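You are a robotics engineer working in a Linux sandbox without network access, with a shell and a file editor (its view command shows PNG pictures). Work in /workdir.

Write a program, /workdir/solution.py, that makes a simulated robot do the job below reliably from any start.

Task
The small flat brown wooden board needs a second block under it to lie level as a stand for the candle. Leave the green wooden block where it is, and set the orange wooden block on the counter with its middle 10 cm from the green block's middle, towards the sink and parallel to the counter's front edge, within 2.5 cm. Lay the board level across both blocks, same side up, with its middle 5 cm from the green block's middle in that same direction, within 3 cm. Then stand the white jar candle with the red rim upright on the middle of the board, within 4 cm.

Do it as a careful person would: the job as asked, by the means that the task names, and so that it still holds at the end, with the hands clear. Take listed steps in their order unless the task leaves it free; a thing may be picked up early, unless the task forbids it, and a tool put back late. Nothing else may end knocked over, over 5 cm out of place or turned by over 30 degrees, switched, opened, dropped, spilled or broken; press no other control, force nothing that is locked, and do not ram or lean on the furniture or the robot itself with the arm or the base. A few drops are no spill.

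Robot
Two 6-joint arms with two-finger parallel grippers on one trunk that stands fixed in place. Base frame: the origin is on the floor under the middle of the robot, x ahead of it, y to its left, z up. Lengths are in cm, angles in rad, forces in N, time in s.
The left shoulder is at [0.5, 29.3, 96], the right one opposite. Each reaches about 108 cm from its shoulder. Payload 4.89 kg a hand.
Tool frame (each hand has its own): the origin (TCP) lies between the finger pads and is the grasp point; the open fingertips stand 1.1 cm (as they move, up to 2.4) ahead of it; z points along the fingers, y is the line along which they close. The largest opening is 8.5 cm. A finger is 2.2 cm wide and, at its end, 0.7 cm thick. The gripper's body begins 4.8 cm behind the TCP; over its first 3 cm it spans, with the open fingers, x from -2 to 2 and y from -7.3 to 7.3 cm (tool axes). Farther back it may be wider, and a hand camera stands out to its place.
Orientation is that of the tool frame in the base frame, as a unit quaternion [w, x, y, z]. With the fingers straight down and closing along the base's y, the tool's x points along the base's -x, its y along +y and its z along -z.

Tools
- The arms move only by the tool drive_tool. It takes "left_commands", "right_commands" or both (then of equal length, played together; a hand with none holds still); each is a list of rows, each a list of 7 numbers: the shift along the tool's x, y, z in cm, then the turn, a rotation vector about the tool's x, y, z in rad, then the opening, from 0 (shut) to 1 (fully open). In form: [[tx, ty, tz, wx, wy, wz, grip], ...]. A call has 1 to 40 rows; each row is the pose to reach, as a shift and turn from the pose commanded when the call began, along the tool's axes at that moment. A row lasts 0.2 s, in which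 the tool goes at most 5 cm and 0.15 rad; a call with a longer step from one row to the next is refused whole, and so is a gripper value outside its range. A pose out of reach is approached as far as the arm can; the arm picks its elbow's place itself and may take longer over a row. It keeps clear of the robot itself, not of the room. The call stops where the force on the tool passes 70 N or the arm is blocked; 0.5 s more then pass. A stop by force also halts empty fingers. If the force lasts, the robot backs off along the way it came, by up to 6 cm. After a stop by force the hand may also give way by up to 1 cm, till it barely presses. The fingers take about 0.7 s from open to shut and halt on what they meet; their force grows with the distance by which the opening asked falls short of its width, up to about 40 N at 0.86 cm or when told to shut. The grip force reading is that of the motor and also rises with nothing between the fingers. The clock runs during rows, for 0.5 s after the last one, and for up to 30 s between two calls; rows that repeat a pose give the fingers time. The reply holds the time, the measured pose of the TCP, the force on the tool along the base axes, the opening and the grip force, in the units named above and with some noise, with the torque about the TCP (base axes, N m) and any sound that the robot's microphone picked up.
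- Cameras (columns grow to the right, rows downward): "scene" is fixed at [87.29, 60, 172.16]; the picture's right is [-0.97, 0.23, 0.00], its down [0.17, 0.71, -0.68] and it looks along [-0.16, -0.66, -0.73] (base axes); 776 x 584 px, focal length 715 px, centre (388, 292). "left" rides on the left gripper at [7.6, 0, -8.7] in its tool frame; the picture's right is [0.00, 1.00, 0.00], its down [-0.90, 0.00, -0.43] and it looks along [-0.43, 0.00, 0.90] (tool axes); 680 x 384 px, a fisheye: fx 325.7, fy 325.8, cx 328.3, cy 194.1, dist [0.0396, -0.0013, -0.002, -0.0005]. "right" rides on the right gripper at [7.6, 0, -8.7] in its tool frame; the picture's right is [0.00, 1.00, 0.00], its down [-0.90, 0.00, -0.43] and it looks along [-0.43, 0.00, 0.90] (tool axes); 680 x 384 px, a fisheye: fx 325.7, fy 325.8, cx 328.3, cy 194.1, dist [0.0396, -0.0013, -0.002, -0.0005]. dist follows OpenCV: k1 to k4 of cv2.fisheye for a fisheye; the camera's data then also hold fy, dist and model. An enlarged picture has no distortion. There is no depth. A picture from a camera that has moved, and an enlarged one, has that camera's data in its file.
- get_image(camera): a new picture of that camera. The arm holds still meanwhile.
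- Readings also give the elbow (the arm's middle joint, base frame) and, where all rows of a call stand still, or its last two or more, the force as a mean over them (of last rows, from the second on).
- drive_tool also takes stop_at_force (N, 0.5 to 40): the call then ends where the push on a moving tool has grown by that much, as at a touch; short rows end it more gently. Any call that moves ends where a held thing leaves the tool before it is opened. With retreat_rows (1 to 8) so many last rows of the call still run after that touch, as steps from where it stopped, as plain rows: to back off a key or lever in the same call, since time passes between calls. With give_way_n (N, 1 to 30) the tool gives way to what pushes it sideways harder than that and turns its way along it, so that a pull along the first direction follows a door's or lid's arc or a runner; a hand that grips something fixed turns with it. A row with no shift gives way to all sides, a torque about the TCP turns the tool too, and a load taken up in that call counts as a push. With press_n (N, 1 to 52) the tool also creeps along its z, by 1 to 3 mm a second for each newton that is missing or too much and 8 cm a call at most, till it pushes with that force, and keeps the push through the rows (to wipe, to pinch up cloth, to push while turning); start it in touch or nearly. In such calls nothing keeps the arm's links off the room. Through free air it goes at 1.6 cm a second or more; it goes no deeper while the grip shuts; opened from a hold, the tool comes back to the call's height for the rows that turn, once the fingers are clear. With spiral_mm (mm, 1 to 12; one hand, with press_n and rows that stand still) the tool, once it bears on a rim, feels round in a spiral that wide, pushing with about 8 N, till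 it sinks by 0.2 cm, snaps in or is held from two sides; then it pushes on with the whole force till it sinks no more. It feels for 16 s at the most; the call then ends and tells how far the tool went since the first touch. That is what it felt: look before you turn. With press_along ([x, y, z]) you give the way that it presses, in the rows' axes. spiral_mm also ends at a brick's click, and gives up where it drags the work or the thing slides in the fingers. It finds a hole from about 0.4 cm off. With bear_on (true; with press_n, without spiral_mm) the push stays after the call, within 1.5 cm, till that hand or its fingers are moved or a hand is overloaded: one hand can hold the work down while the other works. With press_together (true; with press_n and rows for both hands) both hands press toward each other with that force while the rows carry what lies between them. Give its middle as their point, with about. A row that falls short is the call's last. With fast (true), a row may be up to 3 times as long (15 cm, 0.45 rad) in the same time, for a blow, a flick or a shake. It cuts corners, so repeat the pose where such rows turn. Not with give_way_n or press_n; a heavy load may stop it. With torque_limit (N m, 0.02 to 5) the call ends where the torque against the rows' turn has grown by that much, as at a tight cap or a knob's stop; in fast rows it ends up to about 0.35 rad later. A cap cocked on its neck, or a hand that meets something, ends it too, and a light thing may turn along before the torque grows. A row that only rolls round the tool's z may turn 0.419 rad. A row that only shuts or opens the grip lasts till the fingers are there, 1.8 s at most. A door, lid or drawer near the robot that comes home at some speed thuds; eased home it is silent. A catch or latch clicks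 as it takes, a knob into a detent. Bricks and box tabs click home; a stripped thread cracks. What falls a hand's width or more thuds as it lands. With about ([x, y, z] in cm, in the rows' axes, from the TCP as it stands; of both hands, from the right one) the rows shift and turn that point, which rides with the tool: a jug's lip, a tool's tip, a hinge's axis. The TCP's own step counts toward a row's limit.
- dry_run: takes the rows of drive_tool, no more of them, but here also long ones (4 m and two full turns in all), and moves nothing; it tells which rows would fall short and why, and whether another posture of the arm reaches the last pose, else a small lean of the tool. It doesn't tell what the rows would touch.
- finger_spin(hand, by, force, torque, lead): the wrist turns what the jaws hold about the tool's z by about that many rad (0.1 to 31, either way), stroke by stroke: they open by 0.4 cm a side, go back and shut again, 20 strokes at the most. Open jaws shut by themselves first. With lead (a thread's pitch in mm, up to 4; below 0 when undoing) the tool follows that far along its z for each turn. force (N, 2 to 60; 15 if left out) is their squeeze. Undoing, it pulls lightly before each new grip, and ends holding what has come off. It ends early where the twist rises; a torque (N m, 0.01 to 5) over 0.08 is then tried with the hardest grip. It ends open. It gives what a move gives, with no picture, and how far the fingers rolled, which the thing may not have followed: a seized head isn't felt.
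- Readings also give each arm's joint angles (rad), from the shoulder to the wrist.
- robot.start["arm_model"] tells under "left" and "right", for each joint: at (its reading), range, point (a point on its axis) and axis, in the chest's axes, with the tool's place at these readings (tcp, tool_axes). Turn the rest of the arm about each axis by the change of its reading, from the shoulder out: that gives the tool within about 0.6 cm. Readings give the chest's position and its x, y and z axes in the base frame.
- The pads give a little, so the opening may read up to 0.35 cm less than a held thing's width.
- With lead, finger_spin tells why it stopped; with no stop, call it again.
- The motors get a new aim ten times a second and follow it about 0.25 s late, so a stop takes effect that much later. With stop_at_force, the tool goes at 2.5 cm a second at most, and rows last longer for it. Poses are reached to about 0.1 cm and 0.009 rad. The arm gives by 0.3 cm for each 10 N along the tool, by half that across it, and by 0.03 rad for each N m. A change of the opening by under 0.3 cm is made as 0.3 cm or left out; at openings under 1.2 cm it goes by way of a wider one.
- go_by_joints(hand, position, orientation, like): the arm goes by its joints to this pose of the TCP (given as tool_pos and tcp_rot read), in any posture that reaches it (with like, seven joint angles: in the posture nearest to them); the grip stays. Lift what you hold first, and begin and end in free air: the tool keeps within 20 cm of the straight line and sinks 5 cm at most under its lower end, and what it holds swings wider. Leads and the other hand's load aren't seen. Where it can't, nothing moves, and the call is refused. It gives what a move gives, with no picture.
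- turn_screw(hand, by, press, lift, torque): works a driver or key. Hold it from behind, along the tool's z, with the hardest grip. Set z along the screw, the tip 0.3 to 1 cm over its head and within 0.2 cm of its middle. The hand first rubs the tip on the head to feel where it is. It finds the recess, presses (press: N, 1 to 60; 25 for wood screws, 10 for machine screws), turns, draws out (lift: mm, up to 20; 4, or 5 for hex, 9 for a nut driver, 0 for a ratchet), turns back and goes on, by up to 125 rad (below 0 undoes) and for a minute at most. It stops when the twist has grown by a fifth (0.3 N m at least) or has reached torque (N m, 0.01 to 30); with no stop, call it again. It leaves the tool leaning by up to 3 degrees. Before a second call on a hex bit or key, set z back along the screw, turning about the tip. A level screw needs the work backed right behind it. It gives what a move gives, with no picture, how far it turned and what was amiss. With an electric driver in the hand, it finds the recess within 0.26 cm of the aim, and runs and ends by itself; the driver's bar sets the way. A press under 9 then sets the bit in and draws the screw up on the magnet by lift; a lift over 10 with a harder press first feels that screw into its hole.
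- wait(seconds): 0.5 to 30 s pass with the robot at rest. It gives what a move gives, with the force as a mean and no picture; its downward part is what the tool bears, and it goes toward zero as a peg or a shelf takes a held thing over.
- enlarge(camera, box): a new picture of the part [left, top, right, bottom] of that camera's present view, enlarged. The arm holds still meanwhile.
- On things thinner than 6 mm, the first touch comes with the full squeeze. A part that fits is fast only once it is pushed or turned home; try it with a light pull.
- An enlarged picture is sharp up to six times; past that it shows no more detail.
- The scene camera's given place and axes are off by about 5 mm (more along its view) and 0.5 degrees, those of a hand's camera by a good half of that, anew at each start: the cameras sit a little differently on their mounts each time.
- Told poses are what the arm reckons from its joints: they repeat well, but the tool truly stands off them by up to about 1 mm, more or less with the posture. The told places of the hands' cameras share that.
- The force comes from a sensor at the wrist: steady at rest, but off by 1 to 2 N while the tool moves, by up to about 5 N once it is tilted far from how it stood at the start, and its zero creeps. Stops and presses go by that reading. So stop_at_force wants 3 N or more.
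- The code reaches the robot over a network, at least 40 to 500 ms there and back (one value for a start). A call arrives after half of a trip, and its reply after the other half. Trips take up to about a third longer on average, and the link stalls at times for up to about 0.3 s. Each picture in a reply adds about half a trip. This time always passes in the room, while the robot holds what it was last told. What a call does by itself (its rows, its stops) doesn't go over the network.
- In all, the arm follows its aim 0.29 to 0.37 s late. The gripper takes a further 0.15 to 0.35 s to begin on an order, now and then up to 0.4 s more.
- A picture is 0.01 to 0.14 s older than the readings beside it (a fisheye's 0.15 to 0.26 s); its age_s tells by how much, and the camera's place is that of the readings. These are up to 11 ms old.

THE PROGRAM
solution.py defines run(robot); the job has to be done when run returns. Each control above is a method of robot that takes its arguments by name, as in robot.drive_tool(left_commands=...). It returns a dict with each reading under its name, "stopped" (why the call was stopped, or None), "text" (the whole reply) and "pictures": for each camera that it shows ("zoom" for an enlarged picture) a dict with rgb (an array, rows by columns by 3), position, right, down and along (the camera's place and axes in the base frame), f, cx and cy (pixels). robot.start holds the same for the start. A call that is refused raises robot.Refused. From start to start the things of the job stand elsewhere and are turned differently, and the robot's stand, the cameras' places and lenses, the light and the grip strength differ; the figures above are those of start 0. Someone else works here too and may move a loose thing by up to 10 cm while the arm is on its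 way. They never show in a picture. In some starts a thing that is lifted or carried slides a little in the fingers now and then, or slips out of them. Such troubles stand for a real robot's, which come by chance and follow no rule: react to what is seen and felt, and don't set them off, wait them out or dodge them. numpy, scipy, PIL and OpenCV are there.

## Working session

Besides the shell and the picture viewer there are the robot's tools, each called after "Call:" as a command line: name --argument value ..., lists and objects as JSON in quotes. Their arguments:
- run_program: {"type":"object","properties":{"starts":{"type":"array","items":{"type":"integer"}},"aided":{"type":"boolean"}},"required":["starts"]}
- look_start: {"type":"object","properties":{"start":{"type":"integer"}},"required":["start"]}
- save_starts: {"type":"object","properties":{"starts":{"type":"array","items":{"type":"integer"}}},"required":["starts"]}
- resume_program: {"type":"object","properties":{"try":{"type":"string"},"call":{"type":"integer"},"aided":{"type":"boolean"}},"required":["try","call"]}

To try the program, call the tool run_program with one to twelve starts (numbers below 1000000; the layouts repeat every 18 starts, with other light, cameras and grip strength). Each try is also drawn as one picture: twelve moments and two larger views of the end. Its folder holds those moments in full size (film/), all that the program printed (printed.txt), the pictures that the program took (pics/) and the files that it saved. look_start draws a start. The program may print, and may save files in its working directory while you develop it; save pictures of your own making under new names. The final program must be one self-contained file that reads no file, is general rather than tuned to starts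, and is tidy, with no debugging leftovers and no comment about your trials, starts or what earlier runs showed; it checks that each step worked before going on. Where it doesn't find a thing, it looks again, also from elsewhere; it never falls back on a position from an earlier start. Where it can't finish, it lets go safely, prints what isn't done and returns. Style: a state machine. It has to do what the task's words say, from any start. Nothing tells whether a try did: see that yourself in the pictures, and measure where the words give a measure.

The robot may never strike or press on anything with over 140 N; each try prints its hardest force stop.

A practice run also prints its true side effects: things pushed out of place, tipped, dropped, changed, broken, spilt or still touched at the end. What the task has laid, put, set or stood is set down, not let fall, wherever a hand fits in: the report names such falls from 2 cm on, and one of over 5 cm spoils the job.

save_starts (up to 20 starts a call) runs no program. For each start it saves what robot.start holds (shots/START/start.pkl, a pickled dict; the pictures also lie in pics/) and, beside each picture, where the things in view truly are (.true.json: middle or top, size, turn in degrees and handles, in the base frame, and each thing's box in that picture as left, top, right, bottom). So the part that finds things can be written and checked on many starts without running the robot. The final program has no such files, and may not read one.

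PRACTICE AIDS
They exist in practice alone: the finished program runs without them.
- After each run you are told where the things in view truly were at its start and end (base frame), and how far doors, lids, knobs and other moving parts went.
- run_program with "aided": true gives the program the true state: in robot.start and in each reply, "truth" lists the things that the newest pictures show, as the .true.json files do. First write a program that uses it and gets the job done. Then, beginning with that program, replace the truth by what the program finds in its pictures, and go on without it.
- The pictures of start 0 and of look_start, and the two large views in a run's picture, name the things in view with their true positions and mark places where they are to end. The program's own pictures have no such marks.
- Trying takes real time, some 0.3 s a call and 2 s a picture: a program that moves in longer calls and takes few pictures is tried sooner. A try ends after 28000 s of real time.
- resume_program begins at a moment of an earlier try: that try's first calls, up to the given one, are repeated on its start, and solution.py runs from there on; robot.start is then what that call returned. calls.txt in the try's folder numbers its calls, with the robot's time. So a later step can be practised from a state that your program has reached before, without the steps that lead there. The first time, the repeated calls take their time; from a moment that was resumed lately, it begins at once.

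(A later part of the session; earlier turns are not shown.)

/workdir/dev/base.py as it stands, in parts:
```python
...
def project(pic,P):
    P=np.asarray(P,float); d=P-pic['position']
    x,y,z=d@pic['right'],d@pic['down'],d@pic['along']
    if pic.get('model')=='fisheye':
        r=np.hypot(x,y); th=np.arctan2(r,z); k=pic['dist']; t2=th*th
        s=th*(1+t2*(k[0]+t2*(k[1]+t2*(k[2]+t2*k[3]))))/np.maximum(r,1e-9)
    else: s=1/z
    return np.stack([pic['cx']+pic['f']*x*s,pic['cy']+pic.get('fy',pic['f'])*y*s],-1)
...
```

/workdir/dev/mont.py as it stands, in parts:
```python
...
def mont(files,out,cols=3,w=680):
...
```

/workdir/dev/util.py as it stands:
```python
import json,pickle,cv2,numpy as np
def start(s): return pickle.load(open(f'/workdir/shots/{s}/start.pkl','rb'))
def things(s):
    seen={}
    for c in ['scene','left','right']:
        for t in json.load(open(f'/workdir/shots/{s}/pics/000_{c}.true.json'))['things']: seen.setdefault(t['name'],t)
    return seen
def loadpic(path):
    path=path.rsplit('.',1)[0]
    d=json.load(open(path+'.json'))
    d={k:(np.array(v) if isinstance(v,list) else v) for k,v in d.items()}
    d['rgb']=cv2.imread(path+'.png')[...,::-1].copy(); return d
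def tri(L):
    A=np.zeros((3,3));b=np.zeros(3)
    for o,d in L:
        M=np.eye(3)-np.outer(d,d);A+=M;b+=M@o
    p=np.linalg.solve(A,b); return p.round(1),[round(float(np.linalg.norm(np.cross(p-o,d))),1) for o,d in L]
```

Call:
run_program --starts '[0,1,2,3,4,5,6,9,12,15,16,17]' --aided true

```text
start 0: the program ran to its end; ended at 5 s after 6 calls; force stops 0; side effects: none; picture: runs/007_start0/film.png
truly, at the start (base frame, cm): building brick middle [74.5, -25.5, 93.0], turned -90.0 degrees; toaster counter top [91.0, -20.0, 91.0], turned -90.0 degrees; butter dish lid middle [90.9, 13.9, 91.6], turned 0.0 degrees; jar candle middle [89.7, -44.7, 97.2], turned -102.0 degrees
truly, at the end (base frame, cm): building brick middle [74.5, -25.5, 93.0], turned -90.0 degrees; toaster counter top [91.0, -20.0, 91.0], turned -90.0 degrees; butter dish lid middle [90.9, 13.9, 91.6], turned 0.0 degrees; jar candle middle [89.7, -44.7, 97.2], turned -102.0 degrees; honey bottle middle [92.0, -61.5, 100.5], turned -90.0 degrees; building brick middle [88.7, -13.3, 93.0], turned -90.0 degrees; toaster browning dial middle [105.0, -35.7, 94.8], turned to 100.0 degrees (shut 0.0, open 250.0); toaster cancel button middle [104.8, -29.7, 94.8], slid to -0.0 (shut 0.0, open 0.2); toaster lever middle [114.6, -31.7, 103.7], slid to -0.0 (shut 0.0, open 7.6); envelope middle [105.0, -54.0, 91.0], its own corners [[97.7, -45.5, 91.0], [102.6, -64.9, 91.0], [112.3, -62.5, 91.0], [107.4, -43.1, 91.0]], 100% lying open; envelope middle [105.5, -53.5, 91.1], its own corners [[102.1, -42.9, 91.0], [99.0, -62.6, 91.0], [108.9, -64.2, 91.0], [112.0, -44.4, 91.1]], 100% lying open; paper towel roll middle [123.5, 17.5, 106.1], turned -90.0 degrees;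 paper towel holder middle [123.5, 17.5, 107.2], turned -98.0 degrees; toaster middle [117.7, -31.4, 100.5], turned -84.0 degrees; butter dish middle [122.5, -1.5, 94.1], turned -94.0 degrees; butter stick middle [122.5, -1.5, 93.0], turned -94.0 degrees
truly, parts that move: toaster browning dial turns from 0 (shut) to 250 (open) degrees: 100 at the start, 100 to 100 on the way, 100 at the end; cutlery drawer slides from 0 (shut) to 450 (open) mm: 0 at the start, 0 to 0 on the way, 0 at the end; toaster lever slides from 0 (shut) to 76 (open) mm: -0 at the start, -0 to -0 on the way, -0 at the end; toaster cancel button slides from 0 (shut) to 2 (open) mm: -0 at the start, -0 to -0 on the way, -0 at the end
both left t 2.2 p [69.49, 22.01, 122.02] F [-0.2, -0.3, 0.3] M [0.04, -0.02, 0.03] w 8.51 gf 0.1 stop None
both right t 2.2 p [69.52, -21.97, 121.97] F [0.4, 0.9, 0.9] M [-0.13, 0.09, -0.03] w 8.51 gf 0.1 stop None
both left t 4.9 p [85.87, 13.9, 107.96] F [0.0, -0.5, 0.3] M [0.05, 0.01, 0.05] w 8.51 gf 0.1 stop None
both right t 4.9 p [84.47, -41.68, 118.01] F [1.3, 0.9, 0.0] M [-0.15, 0.19, -0.02] w 8.51 gf 0.0 stop None

start 1: the program ran to its end; ended at 6 s after 6 calls; force stops 0; side effects: none; picture: runs/007_start1/film.png
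truly, at the start (base frame, cm): building brick middle [68.0, -5.2, 93.0], turned -90.0 degrees; toaster counter top [86.0, -20.0, 91.0], turned -90.0 degrees; butter dish lid middle [76.1, 24.2, 91.6], turned 0.0 degrees; jar candle middle [78.8, -36.3, 97.2], turned 161.0 degrees; building brick middle [78.4, -8.1, 93.0], turned -90.0 degrees
truly, at the end (base frame, cm): building brick middle [68.0, -5.2, 93.0], turned -90.0 degrees; toaster counter top [86.0, -20.0, 91.0], turned -90.0 degrees; butter dish lid middle [76.1, 24.2, 91.6], turned 0.0 degrees; jar candle middle [78.8, -36.3, 97.2], turned 161.0 degrees; toaster cancel button middle [99.8, -29.7, 94.8], slid to -0.0 (shut 0.0, open 0.2); toaster browning dial middle [100.0, -35.7, 94.8], turned to 100.0 degrees (shut 0.0, open 250.0); building brick middle [78.4, -8.1, 93.0], turned -90.0 degrees; honey bottle middle [87.0, -61.5, 100.5], turned -90.0 degrees; toaster lever middle [109.6, -31.7, 103.7], slid to -0.0 (shut 0.0, open 7.6); cutlery drawer middle [89.0, 7.4, 74.8], slid to 0.0 (shut 0.0, open 45.0); envelope middle [100.0, -54.0, 91.0], its own corners [[92.7, -45.5, 91.0], [97.6, -64.9, 91.0], [107.3, -62.5, 91.0], [102.4, -43.1, 91.0]], 100% lying open; envelope middle [100.5, -53.5, 91.1], its own corners [[97.1, -42.9, 91.0], [94.0, -62.6, 91.0], [103.9, -64.2, 91.0], [107.0, -44.4, 91.1]], 100% lying open; toaster middle [112.7, -31.4, 100.5], turned -84.0 degrees
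truly, parts that move: toaster browning dial turns from 0 (shut) to 250 (open) degrees: 100 at the start, 100 to 100 on the way, 100 at the end; toaster lever slides from 0 (shut) to 76 (open) mm: -0 at the start, -0 to -0 on the way, -0 at the end; cutlery drawer slides from 0 (shut) to 450 (open) mm: 0 at the start, 0 to 0 on the way, 0 at the end; toaster cancel button slides from 0 (shut) to 2 (open) mm: -0 at the start, -0 to -0 on the way, -0 at the end
both left t 1.8 p [64.53, 22.06, 122.03] F [0.7, 0.2, 0.1] M [-0.03, 0.09, -0.01] w 8.51 gf 0.1 stop None
both right t 1.8 p [64.55, -22.01, 122.07] F [0.4, 0.4, -0.8] M [-0.07, 0.01, -0.01] w 8.51 gf 0.0 stop None
both left t 4.7 p [71.13, 24.17, 107.96] F [0.0, 0.4, 0.5] M [-0.06, 0.0, 0.0] w 8.51 gf 0.0 stop None
both right t 4.7 p [73.76, -33.31, 118.05] F [0.4, -0.2, -0.4] M [0.03, 0.03, 0.01] w 8.51 gf 0.0 stop None

start 2: the program ran to its end; ended at 4 s after 6 calls; force stops 0; side effects: none; picture: runs/007_start2/film.png
truly, at the start (base frame, cm): building brick middle [79.3, -37.1, 93.0], turned -90.0 degrees; toaster counter top [86.0, -20.0, 91.0], turned -90.0 degrees; butter dish lid middle [74.4, 25.3, 91.6], turned 0.0 degrees; jar candle middle [89.7, -23.3, 97.2], turned 162.0 degrees
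truly, at the end (base frame, cm): building brick middle [79.3, -37.1, 93.0], turned -90.0 degrees; toaster counter top [86.0, -20.0, 91.0], turned -90.0 degrees; butter dish lid middle [74.4, 25.3, 91.6], turned 0.0 degrees; jar candle middle [89.7, -23.3, 97.2], turned 162.0 degrees; building brick middle [100.0, -10.3, 93.0], turned -90.0 degrees; toaster browning dial middle [100.0, -35.7, 94.8], turned to 100.0 degrees (shut 0.0, open 250.0); toaster lever middle [109.6, -31.7, 103.7], slid to -0.0 (shut 0.0, open 7.6); toaster middle [112.7, -31.4, 100.5], turned -84.0 degrees; cutlery drawer middle [89.0, 7.4, 74.8], slid to 0.0 (shut 0.0, open 45.0)
truly, parts that move: toaster browning dial turns from 0 (shut) to 250 (open) degrees: 100 at the start, 100 to 100 on the way, 100 at the end; toaster lever slides from 0 (shut) to 76 (open) mm: -0 at the start, -0 to -0 on the way, -0 at the end; cutlery drawer slides from 0 (shut) to 450 (open) mm: 0 at the start, 0 to 0 on the way, 0 at the end
both left t 1.7 p [64.48, 22.01, 122.01] F [-0.1, 0.5, -0.9] M [-0.06, 0.01, -0.06] w 8.52 gf 0.0 stop None
both right t 1.7 p [64.51, -21.97, 122.07] F [-0.2, 0.5, 0.3] M [-0.07, -0.01, -0.02] w 8.52 gf 0.1 stop None
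both left t 3.4 p [69.37, 25.33, 107.97] F [0.0, 0.6, -0.5] M [-0.05, 0.02, -0.03] w 8.52 gf 0.0 stop None
both right t 3.4 p [79.43, -20.26, 117.97] F [-0.1, 0.7, 0.0] M [-0.1, 0.0, 0.0] w 8.52 gf 0.0 stop None

start 3: the program ran to its end; ended at 6 s after 6 calls; force stops 0; side effects: none; picture: runs/007_start3/film.png
truly, at the start (base frame, cm): building brick middle [80.4, -11.4, 93.0], turned -90.0 degrees; toaster counter top [86.0, -15.0, 91.0], turned -90.0 degrees; butter dish lid middle [95.1, 19.2, 91.6], turned 0.0 degrees; jar candle middle [84.9, -31.8, 97.2], turned 23.0 degrees; building brick middle [76.3, 0.0, 93.0], turned -90.0 degrees
truly, at the end (base frame, cm): building brick middle [80.4, -11.4, 93.0], turned -90.0 degrees; toaster counter top [86.0, -15.0, 91.0], turned -90.0 degrees; butter dish lid middle [95.1, 19.2, 91.6], turned 0.0 degrees; jar candle middle [84.9, -31.8, 97.2], turned 23.0 degrees; building brick middle [76.3, 0.0, 93.0], turned -90.0 degrees; toaster browning dial middle [100.0, -30.7, 94.8], turned to 100.0 degrees (shut 0.0, open 250.0); toaster cancel button middle [99.8, -24.7, 94.8], slid to -0.0 (shut 0.0, open 0.2); toaster lever middle [109.6, -26.7, 103.7], slid to -0.0 (shut 0.0, open 7.6); paper towel roll middle [118.5, 22.5, 106.1], turned -90.0 degrees; honey bottle middle [87.0, -56.5, 100.5], turned -90.0 degrees; paper towel holder middle [118.5, 22.5, 107.2], turned -98.0 degrees; toaster middle [112.7, -26.4, 100.5], turned -84.0 degrees; butter dish middle [117.5, 3.5, 94.1], turned -94.0 degrees; envelope middle [100.5, -48.5, 91.1], its own corners [[97.1, -37.9, 91.0], [94.0, -57.6, 91.0], [103.9, -59.2, 91.0], [107.0, -39.4, 91.1]], 100% lying open; envelope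 middle [100.0, -49.0, 91.0], its own corners [[92.7, -40.5, 91.0], [97.6, -59.9, 91.0], [107.3, -57.5, 91.0], [102.4, -38.1, 91.0]], 100% lying open; butter stick middle [117.5, 3.5, 93.0], turned -94.0 degrees
truly, parts that move: toaster browning dial turns from 0 (shut) to 250 (open) degrees: 100 at the start, 100 to 100 on the way, 100 at the end; toaster lever slides from 0 (shut) to 76 (open) mm: -0 at the start, -0 to -0 on the way, -0 at the end; cutlery drawer slides from 0 (shut) to 450 (open) mm: 0 at the start, 0 to 0 on the way, 0 at the end; toaster cancel button slides from 0 (shut) to 2 (open) mm: -0 at the start, -0 to -0 on the way, -0 at the end
both left t 1.7 p [64.45, 21.99, 121.99] F [0.3, 0.7, -0.3] M [-0.1, 0.03, -0.03] w 8.53 gf 0.0 stop None
both right t 1.7 p [64.48, -22.03, 122.05] F [-0.3, -1.7, -0.5] M [0.19, -0.05, 0.08] w 8.53 gf 0.0 stop None
both left t 5.0 p [84.56, 19.1, 108.11] F [0.5, 1.0, -0.2] M [-0.14, 0.06, -0.03] w 8.53 gf 0.1 stop None
both right t 5.0 p [79.49, -28.82, 117.94] F [-0.4, -1.0, 0.4] M [0.13, -0.02, 0.04] w 8.53 gf 0.1 stop None

start 4: the program ran to its end; ended at 5 s after 6 calls; force stops 0; side effects: none; picture: runs/007_start4/film.png
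truly, at the start (base frame, cm): building brick middle [66.5, -2.1, 93.0], turned -90.0 degrees; toaster counter top [86.0, -20.0, 91.0], turned -90.0 degrees; butter dish lid middle [94.1, 22.5, 91.6], turned 0.0 degrees; jar candle middle [74.7, -39.1, 97.2], turned -116.0 degrees
truly, at the end (base frame, cm): building brick middle [66.5, -2.1, 93.0], turned -90.0 degrees; toaster counter top [86.0, -20.0, 91.0], turned -90.0 degrees; butter dish lid middle [94.1, 22.5, 91.6], turned 0.0 degrees; jar candle middle [74.7, -39.1, 97.2], turned -116.0 degrees; building brick middle [88.6, -23.0, 93.0], turned -90.0 degrees; paper towel roll middle [118.5, 17.5, 106.1], turned -90.0 degrees; paper towel holder middle [118.5, 17.5, 107.2], turned -98.0 degrees; honey bottle middle [87.0, -61.5, 100.5], turned -90.0 degrees; bottle teat middle [118.6, 35.5, 105.9], turned -90.0 degrees; cutlery drawer middle [89.0, 7.4, 74.8], slid to 0.0 (shut 0.0, open 45.0); baby bottle middle [118.6, 35.5, 98.0], turned -90.0 degrees; toaster browning dial middle [100.0, -35.7, 94.8], turned to 100.0 degrees (shut 0.0, open 250.0); toaster cancel button middle [99.8, -29.7, 94.8], slid to -0.0 (shut 0.0, open 0.2); toaster lever middle [109.6, -31.7, 103.7], slid to -0.0 (shut 0.0, open 7.6); sink tap middle [118.9, 44.5, 94.6], turned to 0.0 degrees (shut 0.0, open 70.0); butter dish middle [117.5, -1.5, 94.1], turned -94.0 degrees
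truly, parts that move: cutlery drawer slides from 0 (shut) to 450 (open) mm: 0 at the start, 0 to 0 on the way, 0 at the end; toaster browning dial turns from 0 (shut) to 250 (open) degrees: 100 at the start, 100 to 100 on the way, 100 at the end; toaster cancel button slides from 0 (shut) to 2 (open) mm: -0 at the start, -0 to -0 on the way, -0 at the end; toaster lever slides from 0 (shut) to 76 (open) mm: -0 at the start, -0 to -0 on the way, -0 at the end; sink tap turns from 0 (shut) to 70 (open) degrees: 0 at the start, 0 to 0 on the way, 0 at the end
both left t 1.8 p [64.55, 22.0, 122.03] F [-1.1, 0.5, 1.5] M [-0.07, -0.09, -0.02] w 8.52 gf 0.0 stop None
both right t 1.8 p [64.54, -21.96, 122.02] F [0.2, 1.1, 0.5] M [-0.17, 0.03, -0.05] w 8.52 gf 0.1 stop None
both left t 4.3 p [84.46, 22.52, 108.06] F [-0.9, -0.1, 1.1] M [0.01, -0.08, 0.01] w 8.52 gf 0.1 stop None
both right t 4.3 p [69.77, -36.13, 117.95] F [0.2, 0.6, -0.3] M [-0.09, 0.0, 0.0] w 8.52 gf 0.1 stop None

start 5: the program ran to its end; ended at 5 s after 6 calls; force stops 0; side effects: none; picture: runs/007_start5/film.png
truly, at the start (base frame, cm): building brick middle [72.7, 12.5, 93.0], turned -90.0 degrees; toaster counter top [86.0, -15.0, 91.0], turned -90.0 degrees; butter dish lid middle [80.8, 30.0, 91.6], turned 0.0 degrees; jar candle middle [75.0, -38.1, 97.2], turned -88.0 degrees; building brick middle [83.2, -12.0, 93.0], turned -90.0 degrees
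truly, at the end (base frame, cm): building brick middle [72.7, 12.5, 93.0], turned -90.0 degrees; toaster counter top [86.0, -15.0, 91.0], turned -90.0 degrees; butter dish lid middle [80.8, 30.0, 91.6], turned 0.0 degrees; jar candle middle [75.0, -38.1, 97.2], turned -88.0 degrees; honey bottle middle [87.0, -56.5, 100.5], turned -90.0 degrees; building brick middle [83.2, -12.0, 93.0], turned -90.0 degrees; toaster browning dial middle [100.0, -30.7, 94.8], turned to 100.0 degrees (shut 0.0, open 250.0); toaster cancel button middle [99.8, -24.7, 94.8], slid to -0.0 (shut 0.0, open 0.2); cutlery drawer middle [89.0, 12.4, 74.8], slid to 0.0 (shut 0.0, open 45.0); envelope middle [100.0, -49.0, 91.0], its own corners [[92.7, -40.5, 91.0], [97.6, -59.9, 91.0], [107.3, -57.5, 91.0], [102.4, -38.1, 91.0]], 100% lying open; envelope middle [100.5, -48.5, 91.1], its own corners [[97.1, -37.9, 91.0], [94.0, -57.6, 91.0], [103.9, -59.2, 91.0], [107.0, -39.4, 91.1]], 100% lying open; toaster lever middle [109.6, -26.7, 103.7], slid to -0.0 (shut 0.0, open 7.6); paper towel roll middle [118.5, 22.5, 106.1], turned -90.0 degrees; paper towel holder middle [118.5, 22.5, 107.2], turned -98.0 degrees; bottle teat middle [118.6, 40.5, 105.9], turned -90.0 degrees
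truly, parts that move: toaster browning dial turns from 0 (shut) to 250 (open) degrees: 100 at the start, 100 to 100 on the way, 100 at the end; cutlery drawer slides from 0 (shut) to 450 (open) mm: 0 at the start, 0 to 0 on the way, 0 at the end; toaster lever slides from 0 (shut) to 76 (open) mm: -0 at the start, -0 to -0 on the way, -0 at the end; toaster cancel button slides from 0 (shut) to 2 (open) mm: -0 at the start, -0 to -0 on the way, -0 at the end
both left t 1.8 p [64.46, 22.02, 121.98] F [-0.7, 0.7, -0.3] M [-0.12, -0.08, -0.08] w 8.5 gf 0.0 stop None
both right t 1.8 p [64.48, -21.99, 122.04] F [0.2, -0.2, 0.8] M [-0.02, 0.1, -0.03] w 8.5 gf 0.1 stop None
both left t 4.5 p [75.98, 30.05, 108.08] F [-0.2, 0.6, 0.9] M [-0.1, 0.03, -0.05] w 8.5 gf 0.1 stop None
both right t 4.5 p [70.02, -35.11, 117.99] F [0.2, 0.9, 0.8] M [-0.14, 0.08, -0.06] w 8.5 gf 0.1 stop None

start 6: the program ran to its end; ended at 7 s after 6 calls; force stops 0; side effects: none; picture: runs/007_start6/film.png
truly, at the start (base frame, cm): building brick middle [73.4, -9.7, 93.0], turned -90.0 degrees; toaster counter top [86.0, -10.0, 91.0], turned -90.0 degrees; butter dish lid middle [97.8, 31.2, 91.6], turned 0.0 degrees; jar candle middle [91.1, -12.7, 97.2], turned -75.0 degrees
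truly, at the end (base frame, cm): building brick middle [73.4, -9.7, 93.0], turned -90.0 degrees; toaster counter top [86.0, -10.0, 91.0], turned -90.0 degrees; butter dish lid middle [97.8, 31.2, 91.6], turned 0.0 degrees; jar candle middle [91.1, -12.7, 97.2], turned -75.0 degrees; building brick middle [88.1, 8.3, 93.0], turned -90.0 degrees; paper towel roll middle [118.5, 27.5, 106.1], turned -90.0 degrees; paper towel holder middle [118.5, 27.5, 107.2], turned -98.0 degrees; toaster browning dial middle [100.0, -25.7, 94.8], turned to 100.0 degrees (shut 0.0, open 250.0); toaster lever middle [109.6, -21.7, 103.7], slid to -0.0 (shut 0.0, open 7.6); cutlery drawer middle [89.0, 17.4, 74.8], slid to 0.0 (shut 0.0, open 45.0); bottle teat middle [118.6, 45.5, 105.9], turned -90.0 degrees; baby bottle middle [118.6, 45.5, 98.0], turned -90.0 degrees; toaster middle [112.7, -21.4, 100.5], turned -84.0 degrees; butter dish middle [117.5, 8.5, 94.1], turned -94.0 degrees; butter stick middle [117.5, 8.5, 93.0], turned -94.0 degrees; sink tap middle [118.9, 54.5, 94.6], turned to 0.0 degrees (shut 0.0, open 70.0)
truly, parts that move: toaster browning dial turns from 0 (shut) to 250 (open) degrees: 100 at the start, 100 to 100 on the way, 100 at the end; toaster lever slides from 0 (shut) to 76 (open) mm: -0 at the start, -0 to -0 on the way, -0 at the end; cutlery drawer slides from 0 (shut) to 450 (open) mm: 0 at the start, 0 to 0 on the way, 0 at the end; sink tap turns from 0 (shut) to 70 (open) degrees: 0 at the start, 0 to 0 on the way, 0 at the end
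both left t 2.1 p [64.51, 22.0, 122.01] F [-0.7, 0.8, 0.3] M [-0.08, -0.07, 0.0] w 8.52 gf 0.0 stop None
both right t 2.1 p [64.49, -22.02, 122.03] F [-1.6, -0.4, 0.7] M [0.05, -0.19, 0.02] w 8.52 gf 0.0 stop None
both left t 6.0 p [84.46, 31.22, 108.11] F [-0.7, 0.7, 0.7] M [-0.04, -0.05, -0.01] w 8.52 gf 0.0 stop None
both right t 6.0 p [79.58, -9.71, 118.07] F [-0.4, -0.2, 0.5] M [0.03, -0.04, 0.01] w 8.52 gf 0.1 stop None

start 9: the program ran to its end; ended at 5 s after 6 calls; force stops 0; side effects: none; picture: runs/007_start9/film.png
truly, at the start (base frame, cm): building brick middle [70.6, 7.0, 93.0], turned -90.0 degrees; toaster counter top [86.0, -10.0, 91.0], turned -90.0 degrees; butter dish lid middle [95.7, 30.7, 91.6], turned 0.0 degrees; jar candle middle [77.3, -24.1, 97.2], turned -41.0 degrees
truly, at the end (base frame, cm): building brick middle [70.6, 7.0, 93.0], turned -90.0 degrees; toaster counter top [86.0, -10.0, 91.0], turned -90.0 degrees; butter dish lid middle [95.7, 30.7, 91.6], turned 0.0 degrees; jar candle middle [77.3, -24.1, 97.2], turned -41.0 degrees; building brick middle [83.7, -6.6, 93.0], turned -90.0 degrees; paper towel roll middle [118.5, 27.5, 106.1], turned -90.0 degrees; paper towel holder middle [118.5, 27.5, 107.2], turned -98.0 degrees; cutlery drawer middle [89.0, 17.4, 74.8], slid to 0.0 (shut 0.0, open 45.0); toaster cancel button middle [99.8, -19.7, 94.8], slid to -0.0 (shut 0.0, open 0.2); toaster browning dial middle [100.0, -25.7, 94.8], turned to 100.0 degrees (shut 0.0, open 250.0); bottle teat middle [118.6, 45.5, 105.9], turned -90.0 degrees; baby bottle middle [118.6, 45.5, 98.0], turned -90.0 degrees; honey bottle middle [87.0, -51.5, 100.5], turned -90.0 degrees; toaster lever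 middle [109.6, -21.7, 103.7], slid to -0.0 (shut 0.0, open 7.6); butter dish middle [117.5, 8.5, 94.1], turned -94.0 degrees; sink tap middle [118.9, 54.5, 94.6], turned to 0.0 degrees (shut 0.0, open 70.0)
truly, parts that move: toaster browning dial turns from 0 (shut) to 250 (open) degrees: 100 at the start, 100 to 100 on the way, 100 at the end; cutlery drawer slides from 0 (shut) to 450 (open) mm: 0 at the start, 0 to 0 on the way, 0 at the end; toaster lever slides from 0 (shut) to 76 (open) mm: -0 at the start, -0 to -0 on the way, -0 at the end; sink tap turns from 0 (shut) to 70 (open) degrees: 0 at the start, 0 to 0 on the way, 0 at the end; toaster cancel button slides from 0 (shut) to 2 (open) mm: -0 at the start, -0 to -0 on the way, -0 at the end
both left t 1.9 p [64.49, 22.05, 122.03] F [-0.5, 0.4, 0.0] M [-0.05, -0.09, -0.02] w 8.5 gf 0.1 stop None
both right t 1.9 p [64.47, -22.05, 122.07] F [-0.3, -0.1, 0.3] M [0.03, -0.01, 0.02] w 8.5 gf 0.0 stop None
both left t 4.3 p [84.51, 30.69, 107.89] F [0.2, 0.4, -0.3] M [-0.04, -0.01, -0.02] w 8.5 gf 0.1 stop None
both right t 4.3 p [72.3, -21.09, 117.93] F [0.1, -0.5, -0.1] M [0.09, 0.03, 0.02] w 8.5 gf 0.1 stop None

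start 12: the program ran to its end; ended at 5 s after 6 calls; force stops 0; side effects: none; picture: runs/007_start12/film.png
truly, at the start (base frame, cm): building brick middle [64.9, -13.9, 93.0], turned -90.0 degrees; toaster counter top [81.0, -15.0, 91.0], turned -90.0 degrees; butter dish lid middle [81.9, 30.3, 91.6], turned 0.0 degrees; jar candle middle [65.2, -32.6, 97.2], turned 15.0 degrees; building brick middle [74.4, -14.9, 93.0], turned -90.0 degrees
truly, at the end (base frame, cm): building brick middle [64.9, -13.9, 93.0], turned -90.0 degrees; toaster counter top [81.0, -15.0, 91.0], turned -90.0 degrees; butter dish lid middle [81.9, 30.3, 91.6], turned 0.0 degrees; jar candle middle [65.2, -32.6, 97.2], turned 15.0 degrees; building brick middle [74.4, -14.9, 93.0], turned -90.0 degrees; paper towel roll middle [113.5, 22.5, 106.1], turned -90.0 degrees; paper towel holder middle [113.5, 22.5, 107.2], turned -98.0 degrees; bottle teat middle [113.6, 40.5, 105.9], turned -90.0 degrees; cutlery drawer middle [84.0, 12.4, 74.8], slid to 0.0 (shut 0.0, open 45.0); baby bottle middle [113.6, 40.5, 98.0], turned -90.0 degrees; honey bottle middle [82.0, -56.5, 100.5], turned -90.0 degrees; toaster browning dial middle [95.0, -30.7, 94.8], turned to 100.0 degrees (shut 0.0, open 250.0); toaster cancel button middle [94.8, -24.7, 94.8], slid to -0.0 (shut 0.0, open 0.2); sink tap middle [113.9, 49.5, 94.6], turned to 0.0 degrees (shut 0.0, open 70.0)
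truly, parts that move: cutlery drawer slides from 0 (shut) to 450 (open) mm: 0 at the start, 0 to 0 on the way, 0 at the end; toaster browning dial turns from 0 (shut) to 250 (open) degrees: 100 at the start, 100 to 100 on the way, 100 at the end; sink tap turns from 0 (shut) to 70 (open) degrees: 0 at the start, 0 to 0 on the way, 0 at the end; toaster cancel button slides from 0 (shut) to 2 (open) mm: -0 at the start, -0 to -0 on the way, -0 at the end
both left t 1.8 p [59.46, 22.01, 121.96] F [0.5, 0.3, 1.0] M [-0.07, 0.11, 0.0] w 8.53 gf 0.0 stop None
both right t 1.8 p [59.46, -21.99, 122.0] F [-0.1, 0.3, -0.3] M [-0.03, -0.08, 0.02] w 8.53 gf 0.1 stop None
both left t 4.5 p [77.0, 30.32, 108.11] F [0.2, 0.1, 1.4] M [-0.05, 0.1, -0.01] w 8.53 gf 0.0 stop None
both right t 4.5 p [60.25, -29.59, 118.01] F [-0.1, 0.3, 0.0] M [-0.04, -0.02, 0.01] w 8.53 gf 0.1 stop None

start 15: the program ran to its end; ended at 5 s after 6 calls; force stops 0; side effects: none; picture: runs/007_start15/film.png
truly, at the start (base frame, cm): building brick middle [71.8, -1.5, 93.0], turned -90.0 degrees; toaster counter top [86.0, -10.0, 91.0], turned -90.0 degrees; butter dish lid middle [82.2, 30.4, 91.6], turned 0.0 degrees; jar candle middle [74.4, -15.3, 97.2], turned 132.0 degrees
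truly, at the end (base frame, cm): building brick middle [71.8, -1.5, 93.0], turned -90.0 degrees; toaster counter top [86.0, -10.0, 91.0], turned -90.0 degrees; butter dish lid middle [82.2, 30.4, 91.6], turned 0.0 degrees; jar candle middle [74.4, -15.3, 97.2], turned 132.0 degrees; building brick middle [85.3, -1.0, 93.0], turned -90.0 degrees; cutlery drawer middle [89.0, 17.4, 74.8], slid to 0.0 (shut 0.0, open 45.0); toaster cancel button middle [99.8, -19.7, 94.8], slid to -0.0 (shut 0.0, open 0.2); toaster browning dial middle [100.0, -25.7, 94.8], turned to 100.0 degrees (shut 0.0, open 250.0); paper towel roll middle [118.5, 27.5, 106.1], turned -90.0 degrees; paper towel holder middle [118.5, 27.5, 107.2], turned -98.0 degrees; toaster lever middle [109.6, -21.7, 103.7], slid to -0.0 (shut 0.0, open 7.6); bottle teat middle [118.6, 45.5, 105.9], turned -90.0 degrees
truly, parts that move: toaster browning dial turns from 0 (shut) to 250 (open) degrees: 100 at the start, 100 to 100 on the way, 100 at the end; cutlery drawer slides from 0 (shut) to 450 (open) mm: 0 at the start, 0 to 0 on the way, 0 at the end; toaster lever slides from 0 (shut) to 76 (open) mm: -0 at the start, -0 to -0 on the way, -0 at the end; toaster cancel button slides from 0 (shut) to 2 (open) mm: -0 at the start, -0 to -0 on the way, -0 at the end
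both left t 2.4 p [64.48, 22.0, 122.0] F [-0.1, -0.9, 0.3] M [0.1, 0.02, 0.05] w 8.53 gf 0.0 stop None
both right t 2.4 p [64.48, -22.04, 122.02] F [0.3, 1.0, 0.7] M [-0.13, 0.05, -0.03] w 8.53 gf 0.1 stop None
both left t 4.7 p [77.26, 30.28, 107.96] F [-0.5, -0.6, 0.9] M [0.06, -0.04, 0.06] w 8.53 gf 0.1 stop None
both right t 4.7 p [69.47, -12.29, 118.01] F [0.3, 0.5, 0.4] M [-0.08, 0.06, 0.0] w 8.53 gf 0.1 stop None

start 16: the program ran to its end; ended at 4 s after 6 calls; force stops 0; side effects: none; picture: runs/007_start16/film.png
truly, at the start (base frame, cm): building brick middle [84.7, -4.8, 93.0], turned -90.0 degrees; toaster counter top [81.0, -15.0, 91.0], turned -90.0 degrees; butter dish lid middle [80.7, 24.4, 91.6], turned 0.0 degrees; jar candle middle [72.1, -30.6, 97.2], turned 115.0 degrees; building brick middle [73.7, 3.4, 93.0], turned -90.0 degrees
truly, at the end (base frame, cm): building brick middle [84.7, -4.8, 93.0], turned -90.0 degrees; toaster counter top [81.0, -15.0, 91.0], turned -90.0 degrees; butter dish lid middle [80.7, 24.4, 91.6], turned 0.0 degrees; jar candle middle [72.1, -30.6, 97.2], turned 115.0 degrees; building brick middle [73.7, 3.4, 93.0], turned -90.0 degrees; toaster cancel button middle [94.8, -24.7, 94.8], slid to -0.0 (shut 0.0, open 0.2); cutlery drawer middle [84.0, 12.4, 74.8], slid to 0.0 (shut 0.0, open 45.0); toaster browning dial middle [95.0, -30.7, 94.8], turned to 100.0 degrees (shut 0.0, open 250.0); honey bottle middle [82.0, -56.5, 100.5], turned -90.0 degrees; paper towel roll middle [113.5, 22.5, 106.1], turned -90.0 degrees; paper towel holder middle [113.5, 22.5, 107.2], turned -98.0 degrees; toaster lever middle [104.6, -26.7, 103.7], slid to -0.0 (shut 0.0, open 7.6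); bottle teat middle [113.6, 40.5, 105.9], turned -90.0 degrees; baby bottle middle [113.6, 40.5, 98.0], turned -90.0 degrees; envelope middle [95.0, -49.0, 91.0], its own corners [[87.7, -40.5, 91.0], [92.6, -59.9, 91.0], [102.3, -57.5, 91.0], [97.4, -38.1, 91.0]], 100% lying open; envelope middle [95.5, -48.5, 91.1], its own corners [[92.1, -37.9, 91.0], [89.0, -57.6, 91.0], [98.9, -59.2, 91.0], [102.0, -39.4, 91.1]], 100% lying open
truly, parts that move: cutlery drawer slides from 0 (shut) to 450 (open) mm: 0 at the start, 0 to 0 on the way, 0 at the end; toaster browning dial turns from 0 (shut) to 250 (open) degrees: 100 at the start, 100 to 100 on the way, 100 at the end; toaster lever slides from 0 (shut) to 76 (open) mm: -0 at the start, -0 to -0 on the way, -0 at the end; toaster cancel button slides from 0 (shut) to 2 (open) mm: -0 at the start, -0 to -0 on the way, -0 at the end
both left t 1.8 p [59.45, 22.01, 121.97] F [0.7, -0.5, -0.5] M [0.07, 0.07, 0.01] w 8.53 gf 0.0 stop None
both right t 1.8 p [59.46, -21.96, 121.99] F [1.1, -0.5, -0.6] M [0.08, 0.14, 0.0] w 8.53 gf 0.0 stop None
both left t 4.0 p [75.77, 24.41, 108.03] F [0.2, -0.6, -0.2] M [0.08, 0.02, 0.03] w 8.53 gf 0.1 stop None
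both right t 4.0 p [67.08, -27.63, 117.97] F [0.4, 0.2, 0.1] M [-0.03, 0.09, -0.02] w 8.53 gf 0.1 stop None

start 17: the program ran to its end; ended at 4 s after 6 calls; force stops 0; side effects: none; picture: runs/007_start17/film.png
truly, at the start (base frame, cm): building brick middle [70.1, -17.8, 93.0], turned -90.0 degrees; toaster counter top [81.0, -20.0, 91.0], turned -90.0 degrees; butter dish lid middle [71.5, 24.1, 91.6], turned 0.0 degrees; jar candle middle [66.4, -40.0, 97.2], turned 64.0 degrees
truly, at the end (base frame, cm): building brick middle [70.1, -17.8, 93.0], turned -90.0 degrees; toaster counter top [81.0, -20.0, 91.0], turned -90.0 degrees; butter dish lid middle [71.5, 24.1, 91.6], turned 0.0 degrees; jar candle middle [66.4, -40.0, 97.2], turned 64.0 degrees; honey bottle middle [82.0, -61.5, 100.5], turned -90.0 degrees; toaster browning dial middle [95.0, -35.7, 94.8], turned to 100.0 degrees (shut 0.0, open 250.0); cutlery drawer middle [84.0, 7.4, 74.8], slid to 0.0 (shut 0.0, open 45.0); toaster cancel button middle [94.8, -29.7, 94.8], slid to -0.0 (shut 0.0, open 0.2); building brick middle [90.0, -8.5, 93.0], turned -90.0 degrees
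truly, parts that move: toaster browning dial turns from 0 (shut) to 250 (open) degrees: 100 at the start, 100 to 100 on the way, 100 at the end; cutlery drawer slides from 0 (shut) to 450 (open) mm: 0 at the start, 0 to 0 on the way, 0 at the end; toaster cancel button slides from 0 (shut) to 2 (open) mm: -0 at the start, -0 to -0 on the way, -0 at the end
both left t 1.8 p [59.51, 22.0, 122.03] F [0.3, 0.1, 0.2] M [-0.01, 0.02, 0.03] w 8.52 gf 0.0 stop None
both right t 1.8 p [59.53, -21.97, 122.06] F [-1.3, 0.8, -0.7] M [-0.09, -0.22, 0.0] w 8.52 gf 0.1 stop None
both left t 3.7 p [66.44, 24.03, 107.98] F [0.3, 0.2, 1.2] M [-0.02, 0.08, 0.03] w 8.52 gf 0.1 stop None
both right t 3.7 p [61.38, -37.04, 117.97] F [-0.3, 0.2, -0.3] M [-0.02, -0.05, 0.03] w 8.52 gf 0.1 stop None
```

```bash
cd /workdir; ls runs/007_start0 runs/007_start0/pics | tr '\n' ' '; python3 - <<'E'
import pickle,sys,cv2
sys.path.insert(0,'dev'); from mont import mont
ims=[]
for s in [0,2,4,12,15]:
    for p,t in pickle.load(open(f'runs/007_start{s}/views.pkl','rb')): ims.append(p['rgb'][...,::-1].copy())
mont(ims,'pics/v.png',4,500)
E
```

```text
runs/007_start0: calls.txt film film.png pics printed.txt solution.py views.pkl  runs/007_start0/pics: 000_left.json 000_left.png 000_right.json 000_right.png 000_scene.json 000_scene.png 002_left.json 002_left.png 003_right.json 003_right.png 005_left.json 005_left.png 007_right.json 007_right.png 
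```

View /workdir/pics/v.png

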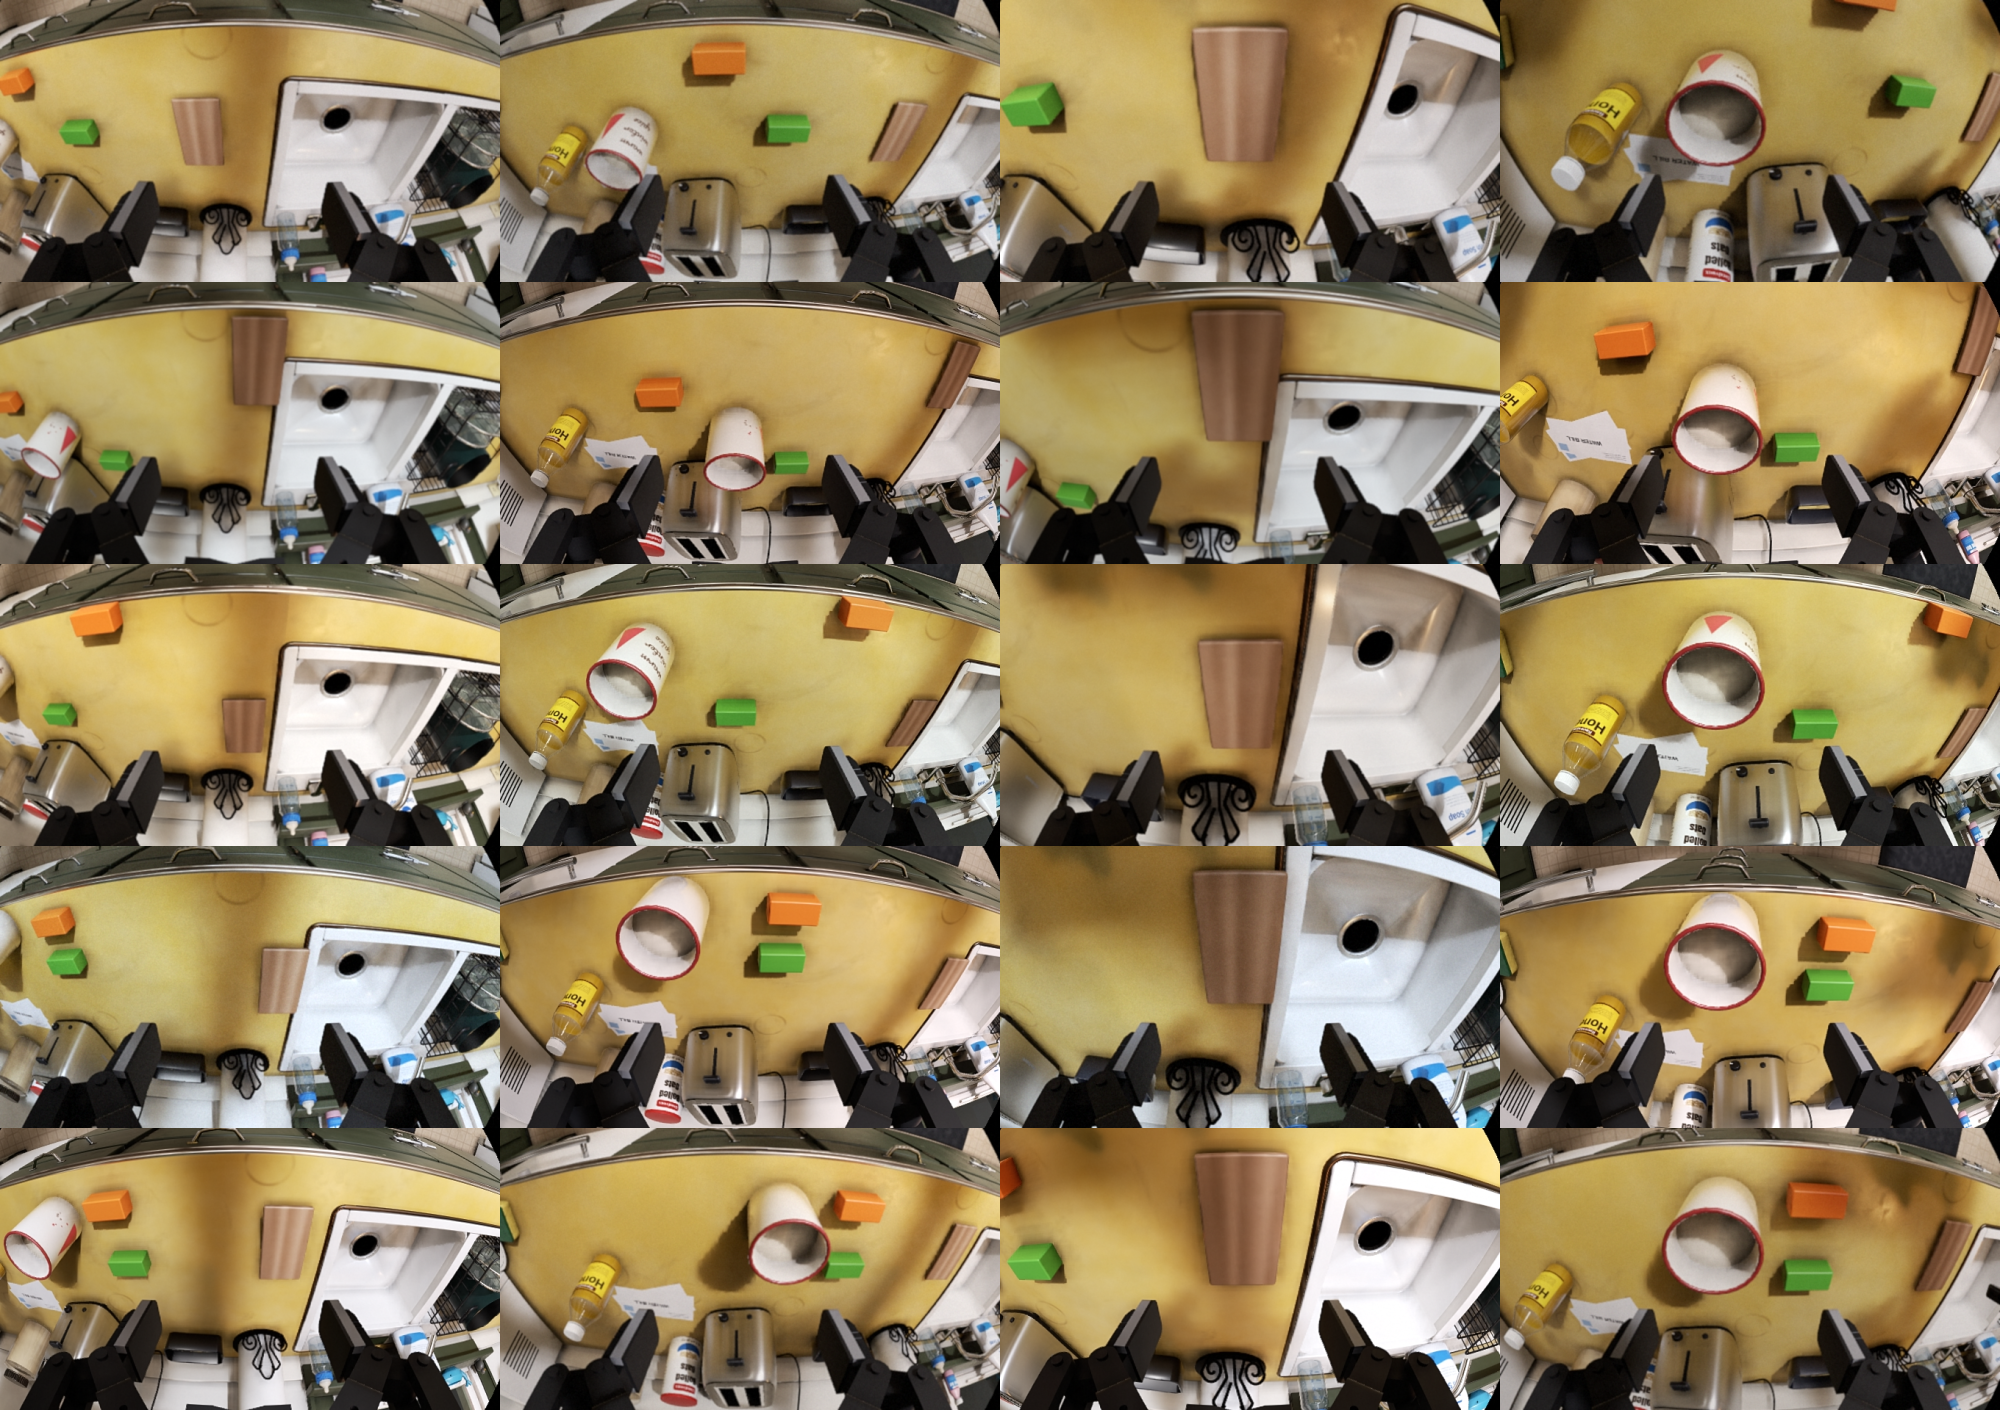

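```bash
cd /workdir/dev; cat >> util.py <<'E'
import glob,os
GREEN={0:(88.7,-13.3),1:(78.4,-8.1),2:(100.0,-10.3),3:(76.3,0.0),4:(88.6,-23.0),5:(83.2,-12.0),6:(88.1,8.3),7:(70.8,-3.0),9:(83.7,-6.6),12:(74.4,-14.9),15:(85.3,-1.0),16:(73.7,3.4),17:(90.0,-8.5)}
def truthof(s):
    T={}
    for t in json.load(open(f'/workdir/shots/{s%18}/pics/000_scene.true.json'))['things']: T.setdefault(t['name'],t)
    o={'orange':T['building brick']['centre'],'board':T['butter dish lid']['centre'],'candle':T['jar candle']['centre'],'counter':T['toaster counter']['top']}
    if s%18 in GREEN: o['green']=[*GREEN[s%18],93]
    return {k:np.array(v,float) for k,v in o.items()}
def dataset(kinds='sh'):
    if 's' in kinds:
        for s in range(58): yield f's{s}',start(s)['pictures']['scene'],truthof(s)
    if 'h' in kinds:
        for f in sorted(glob.glob('/workdir/runs/007_start*/views.pkl')):
            s=int(f.split('start')[1].split('/')[0])
            for i,(p,t) in enumerate(pickle.load(open(f,'rb'))): yield f'h{s}_{i}',p,truthof(s)
E
python3 - <<'E'
from base import *; from util import *
def samp(p,P):
    uv=project(p,P); H,W=p['rgb'].shape[:2]
    ok=(uv[:,0]>1)&(uv[:,0]<W-2)&(uv[:,1]>1)&(uv[:,1]<(H-2 if 'dist' not in p else 230))
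    im=cv2.GaussianBlur(p['rgb'].astype(np.float32),(0,0),0.8)
    return im[uv[ok,1].round().astype(int),uv[ok,0].round().astype(int)]
def ab(c): c=np.log(c+8.); return np.stack([c[...,0]-c[...,1],c[...,1]-c[...,2]],-1)
def grid(c,dx,dy,z,n=12):
    X,Y=np.meshgrid(np.linspace(-dx,dx,n),np.linspace(-dy,dy,n)); return np.stack([X.ravel()+c[0],Y.ravel()+c[1],X.ravel()*0+z],-1)
canv=np.zeros((2,800,900,3),np.uint8); refs=[]
cols={'counter':(0,200,200),'orange':(0,110,255),'board':(200,150,255),'green':(0,255,0),'rim':(0,0,255),'floor':(150,150,150)}
for name,p,T in dataset():
    C=samp(p,grid(T['counter']+[-3,20,0],16,26,91,50)); ref=np.median(ab(C),0); refs.append(ref)
    S={'counter':C[::3],'floor':samp(p,grid(T['counter']+[-40,10,0],10,30,91)),'orange':samp(p,grid(T['orange'],1,2.5,94.5,7)),'board':samp(p,grid(T['board'],6.5,2.5,92.3))}
    if 'green' in T: S['green']=samp(p,grid(T['green'],1,2.5,94.5,7))
    for k,v in S.items():
        for j,r in enumerate([np.array([.2,.85]),ref]):
            f=ab(v)-r+[.2,.85]
            x=np.clip((f[:,0]+1)*350,0,899).astype(int); y=np.clip(700-f[:,1]*350,0,799).astype(int)
            canv[j,y,x]=cols[k]
for j in range(2):
    for a in np.arange(-1,1.5,.2): canv[j,::6,int((a+1)*350)]=200; cv2.putText(canv[j],'%.1f'%a,(int((a+1)*350),790),0,.4,(255,255,255))
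    for b in np.arange(0,2,.2): canv[j,int(700-b*350),::6]=200; cv2.putText(canv[j],'%.1f'%b,(0,int(700-b*350)),0,.4,(255,255,255))
cv2.imwrite('../pics/v.png',np.hstack(list(canv))); print(np.percentile(refs,[0,10,50,90,100],axis=0).round(2))
E
```

```text
[[0.09 0.47]
 [0.13 0.51]
 [0.17 0.55]
 [0.21 0.6 ]
 [0.3  0.64]]
```

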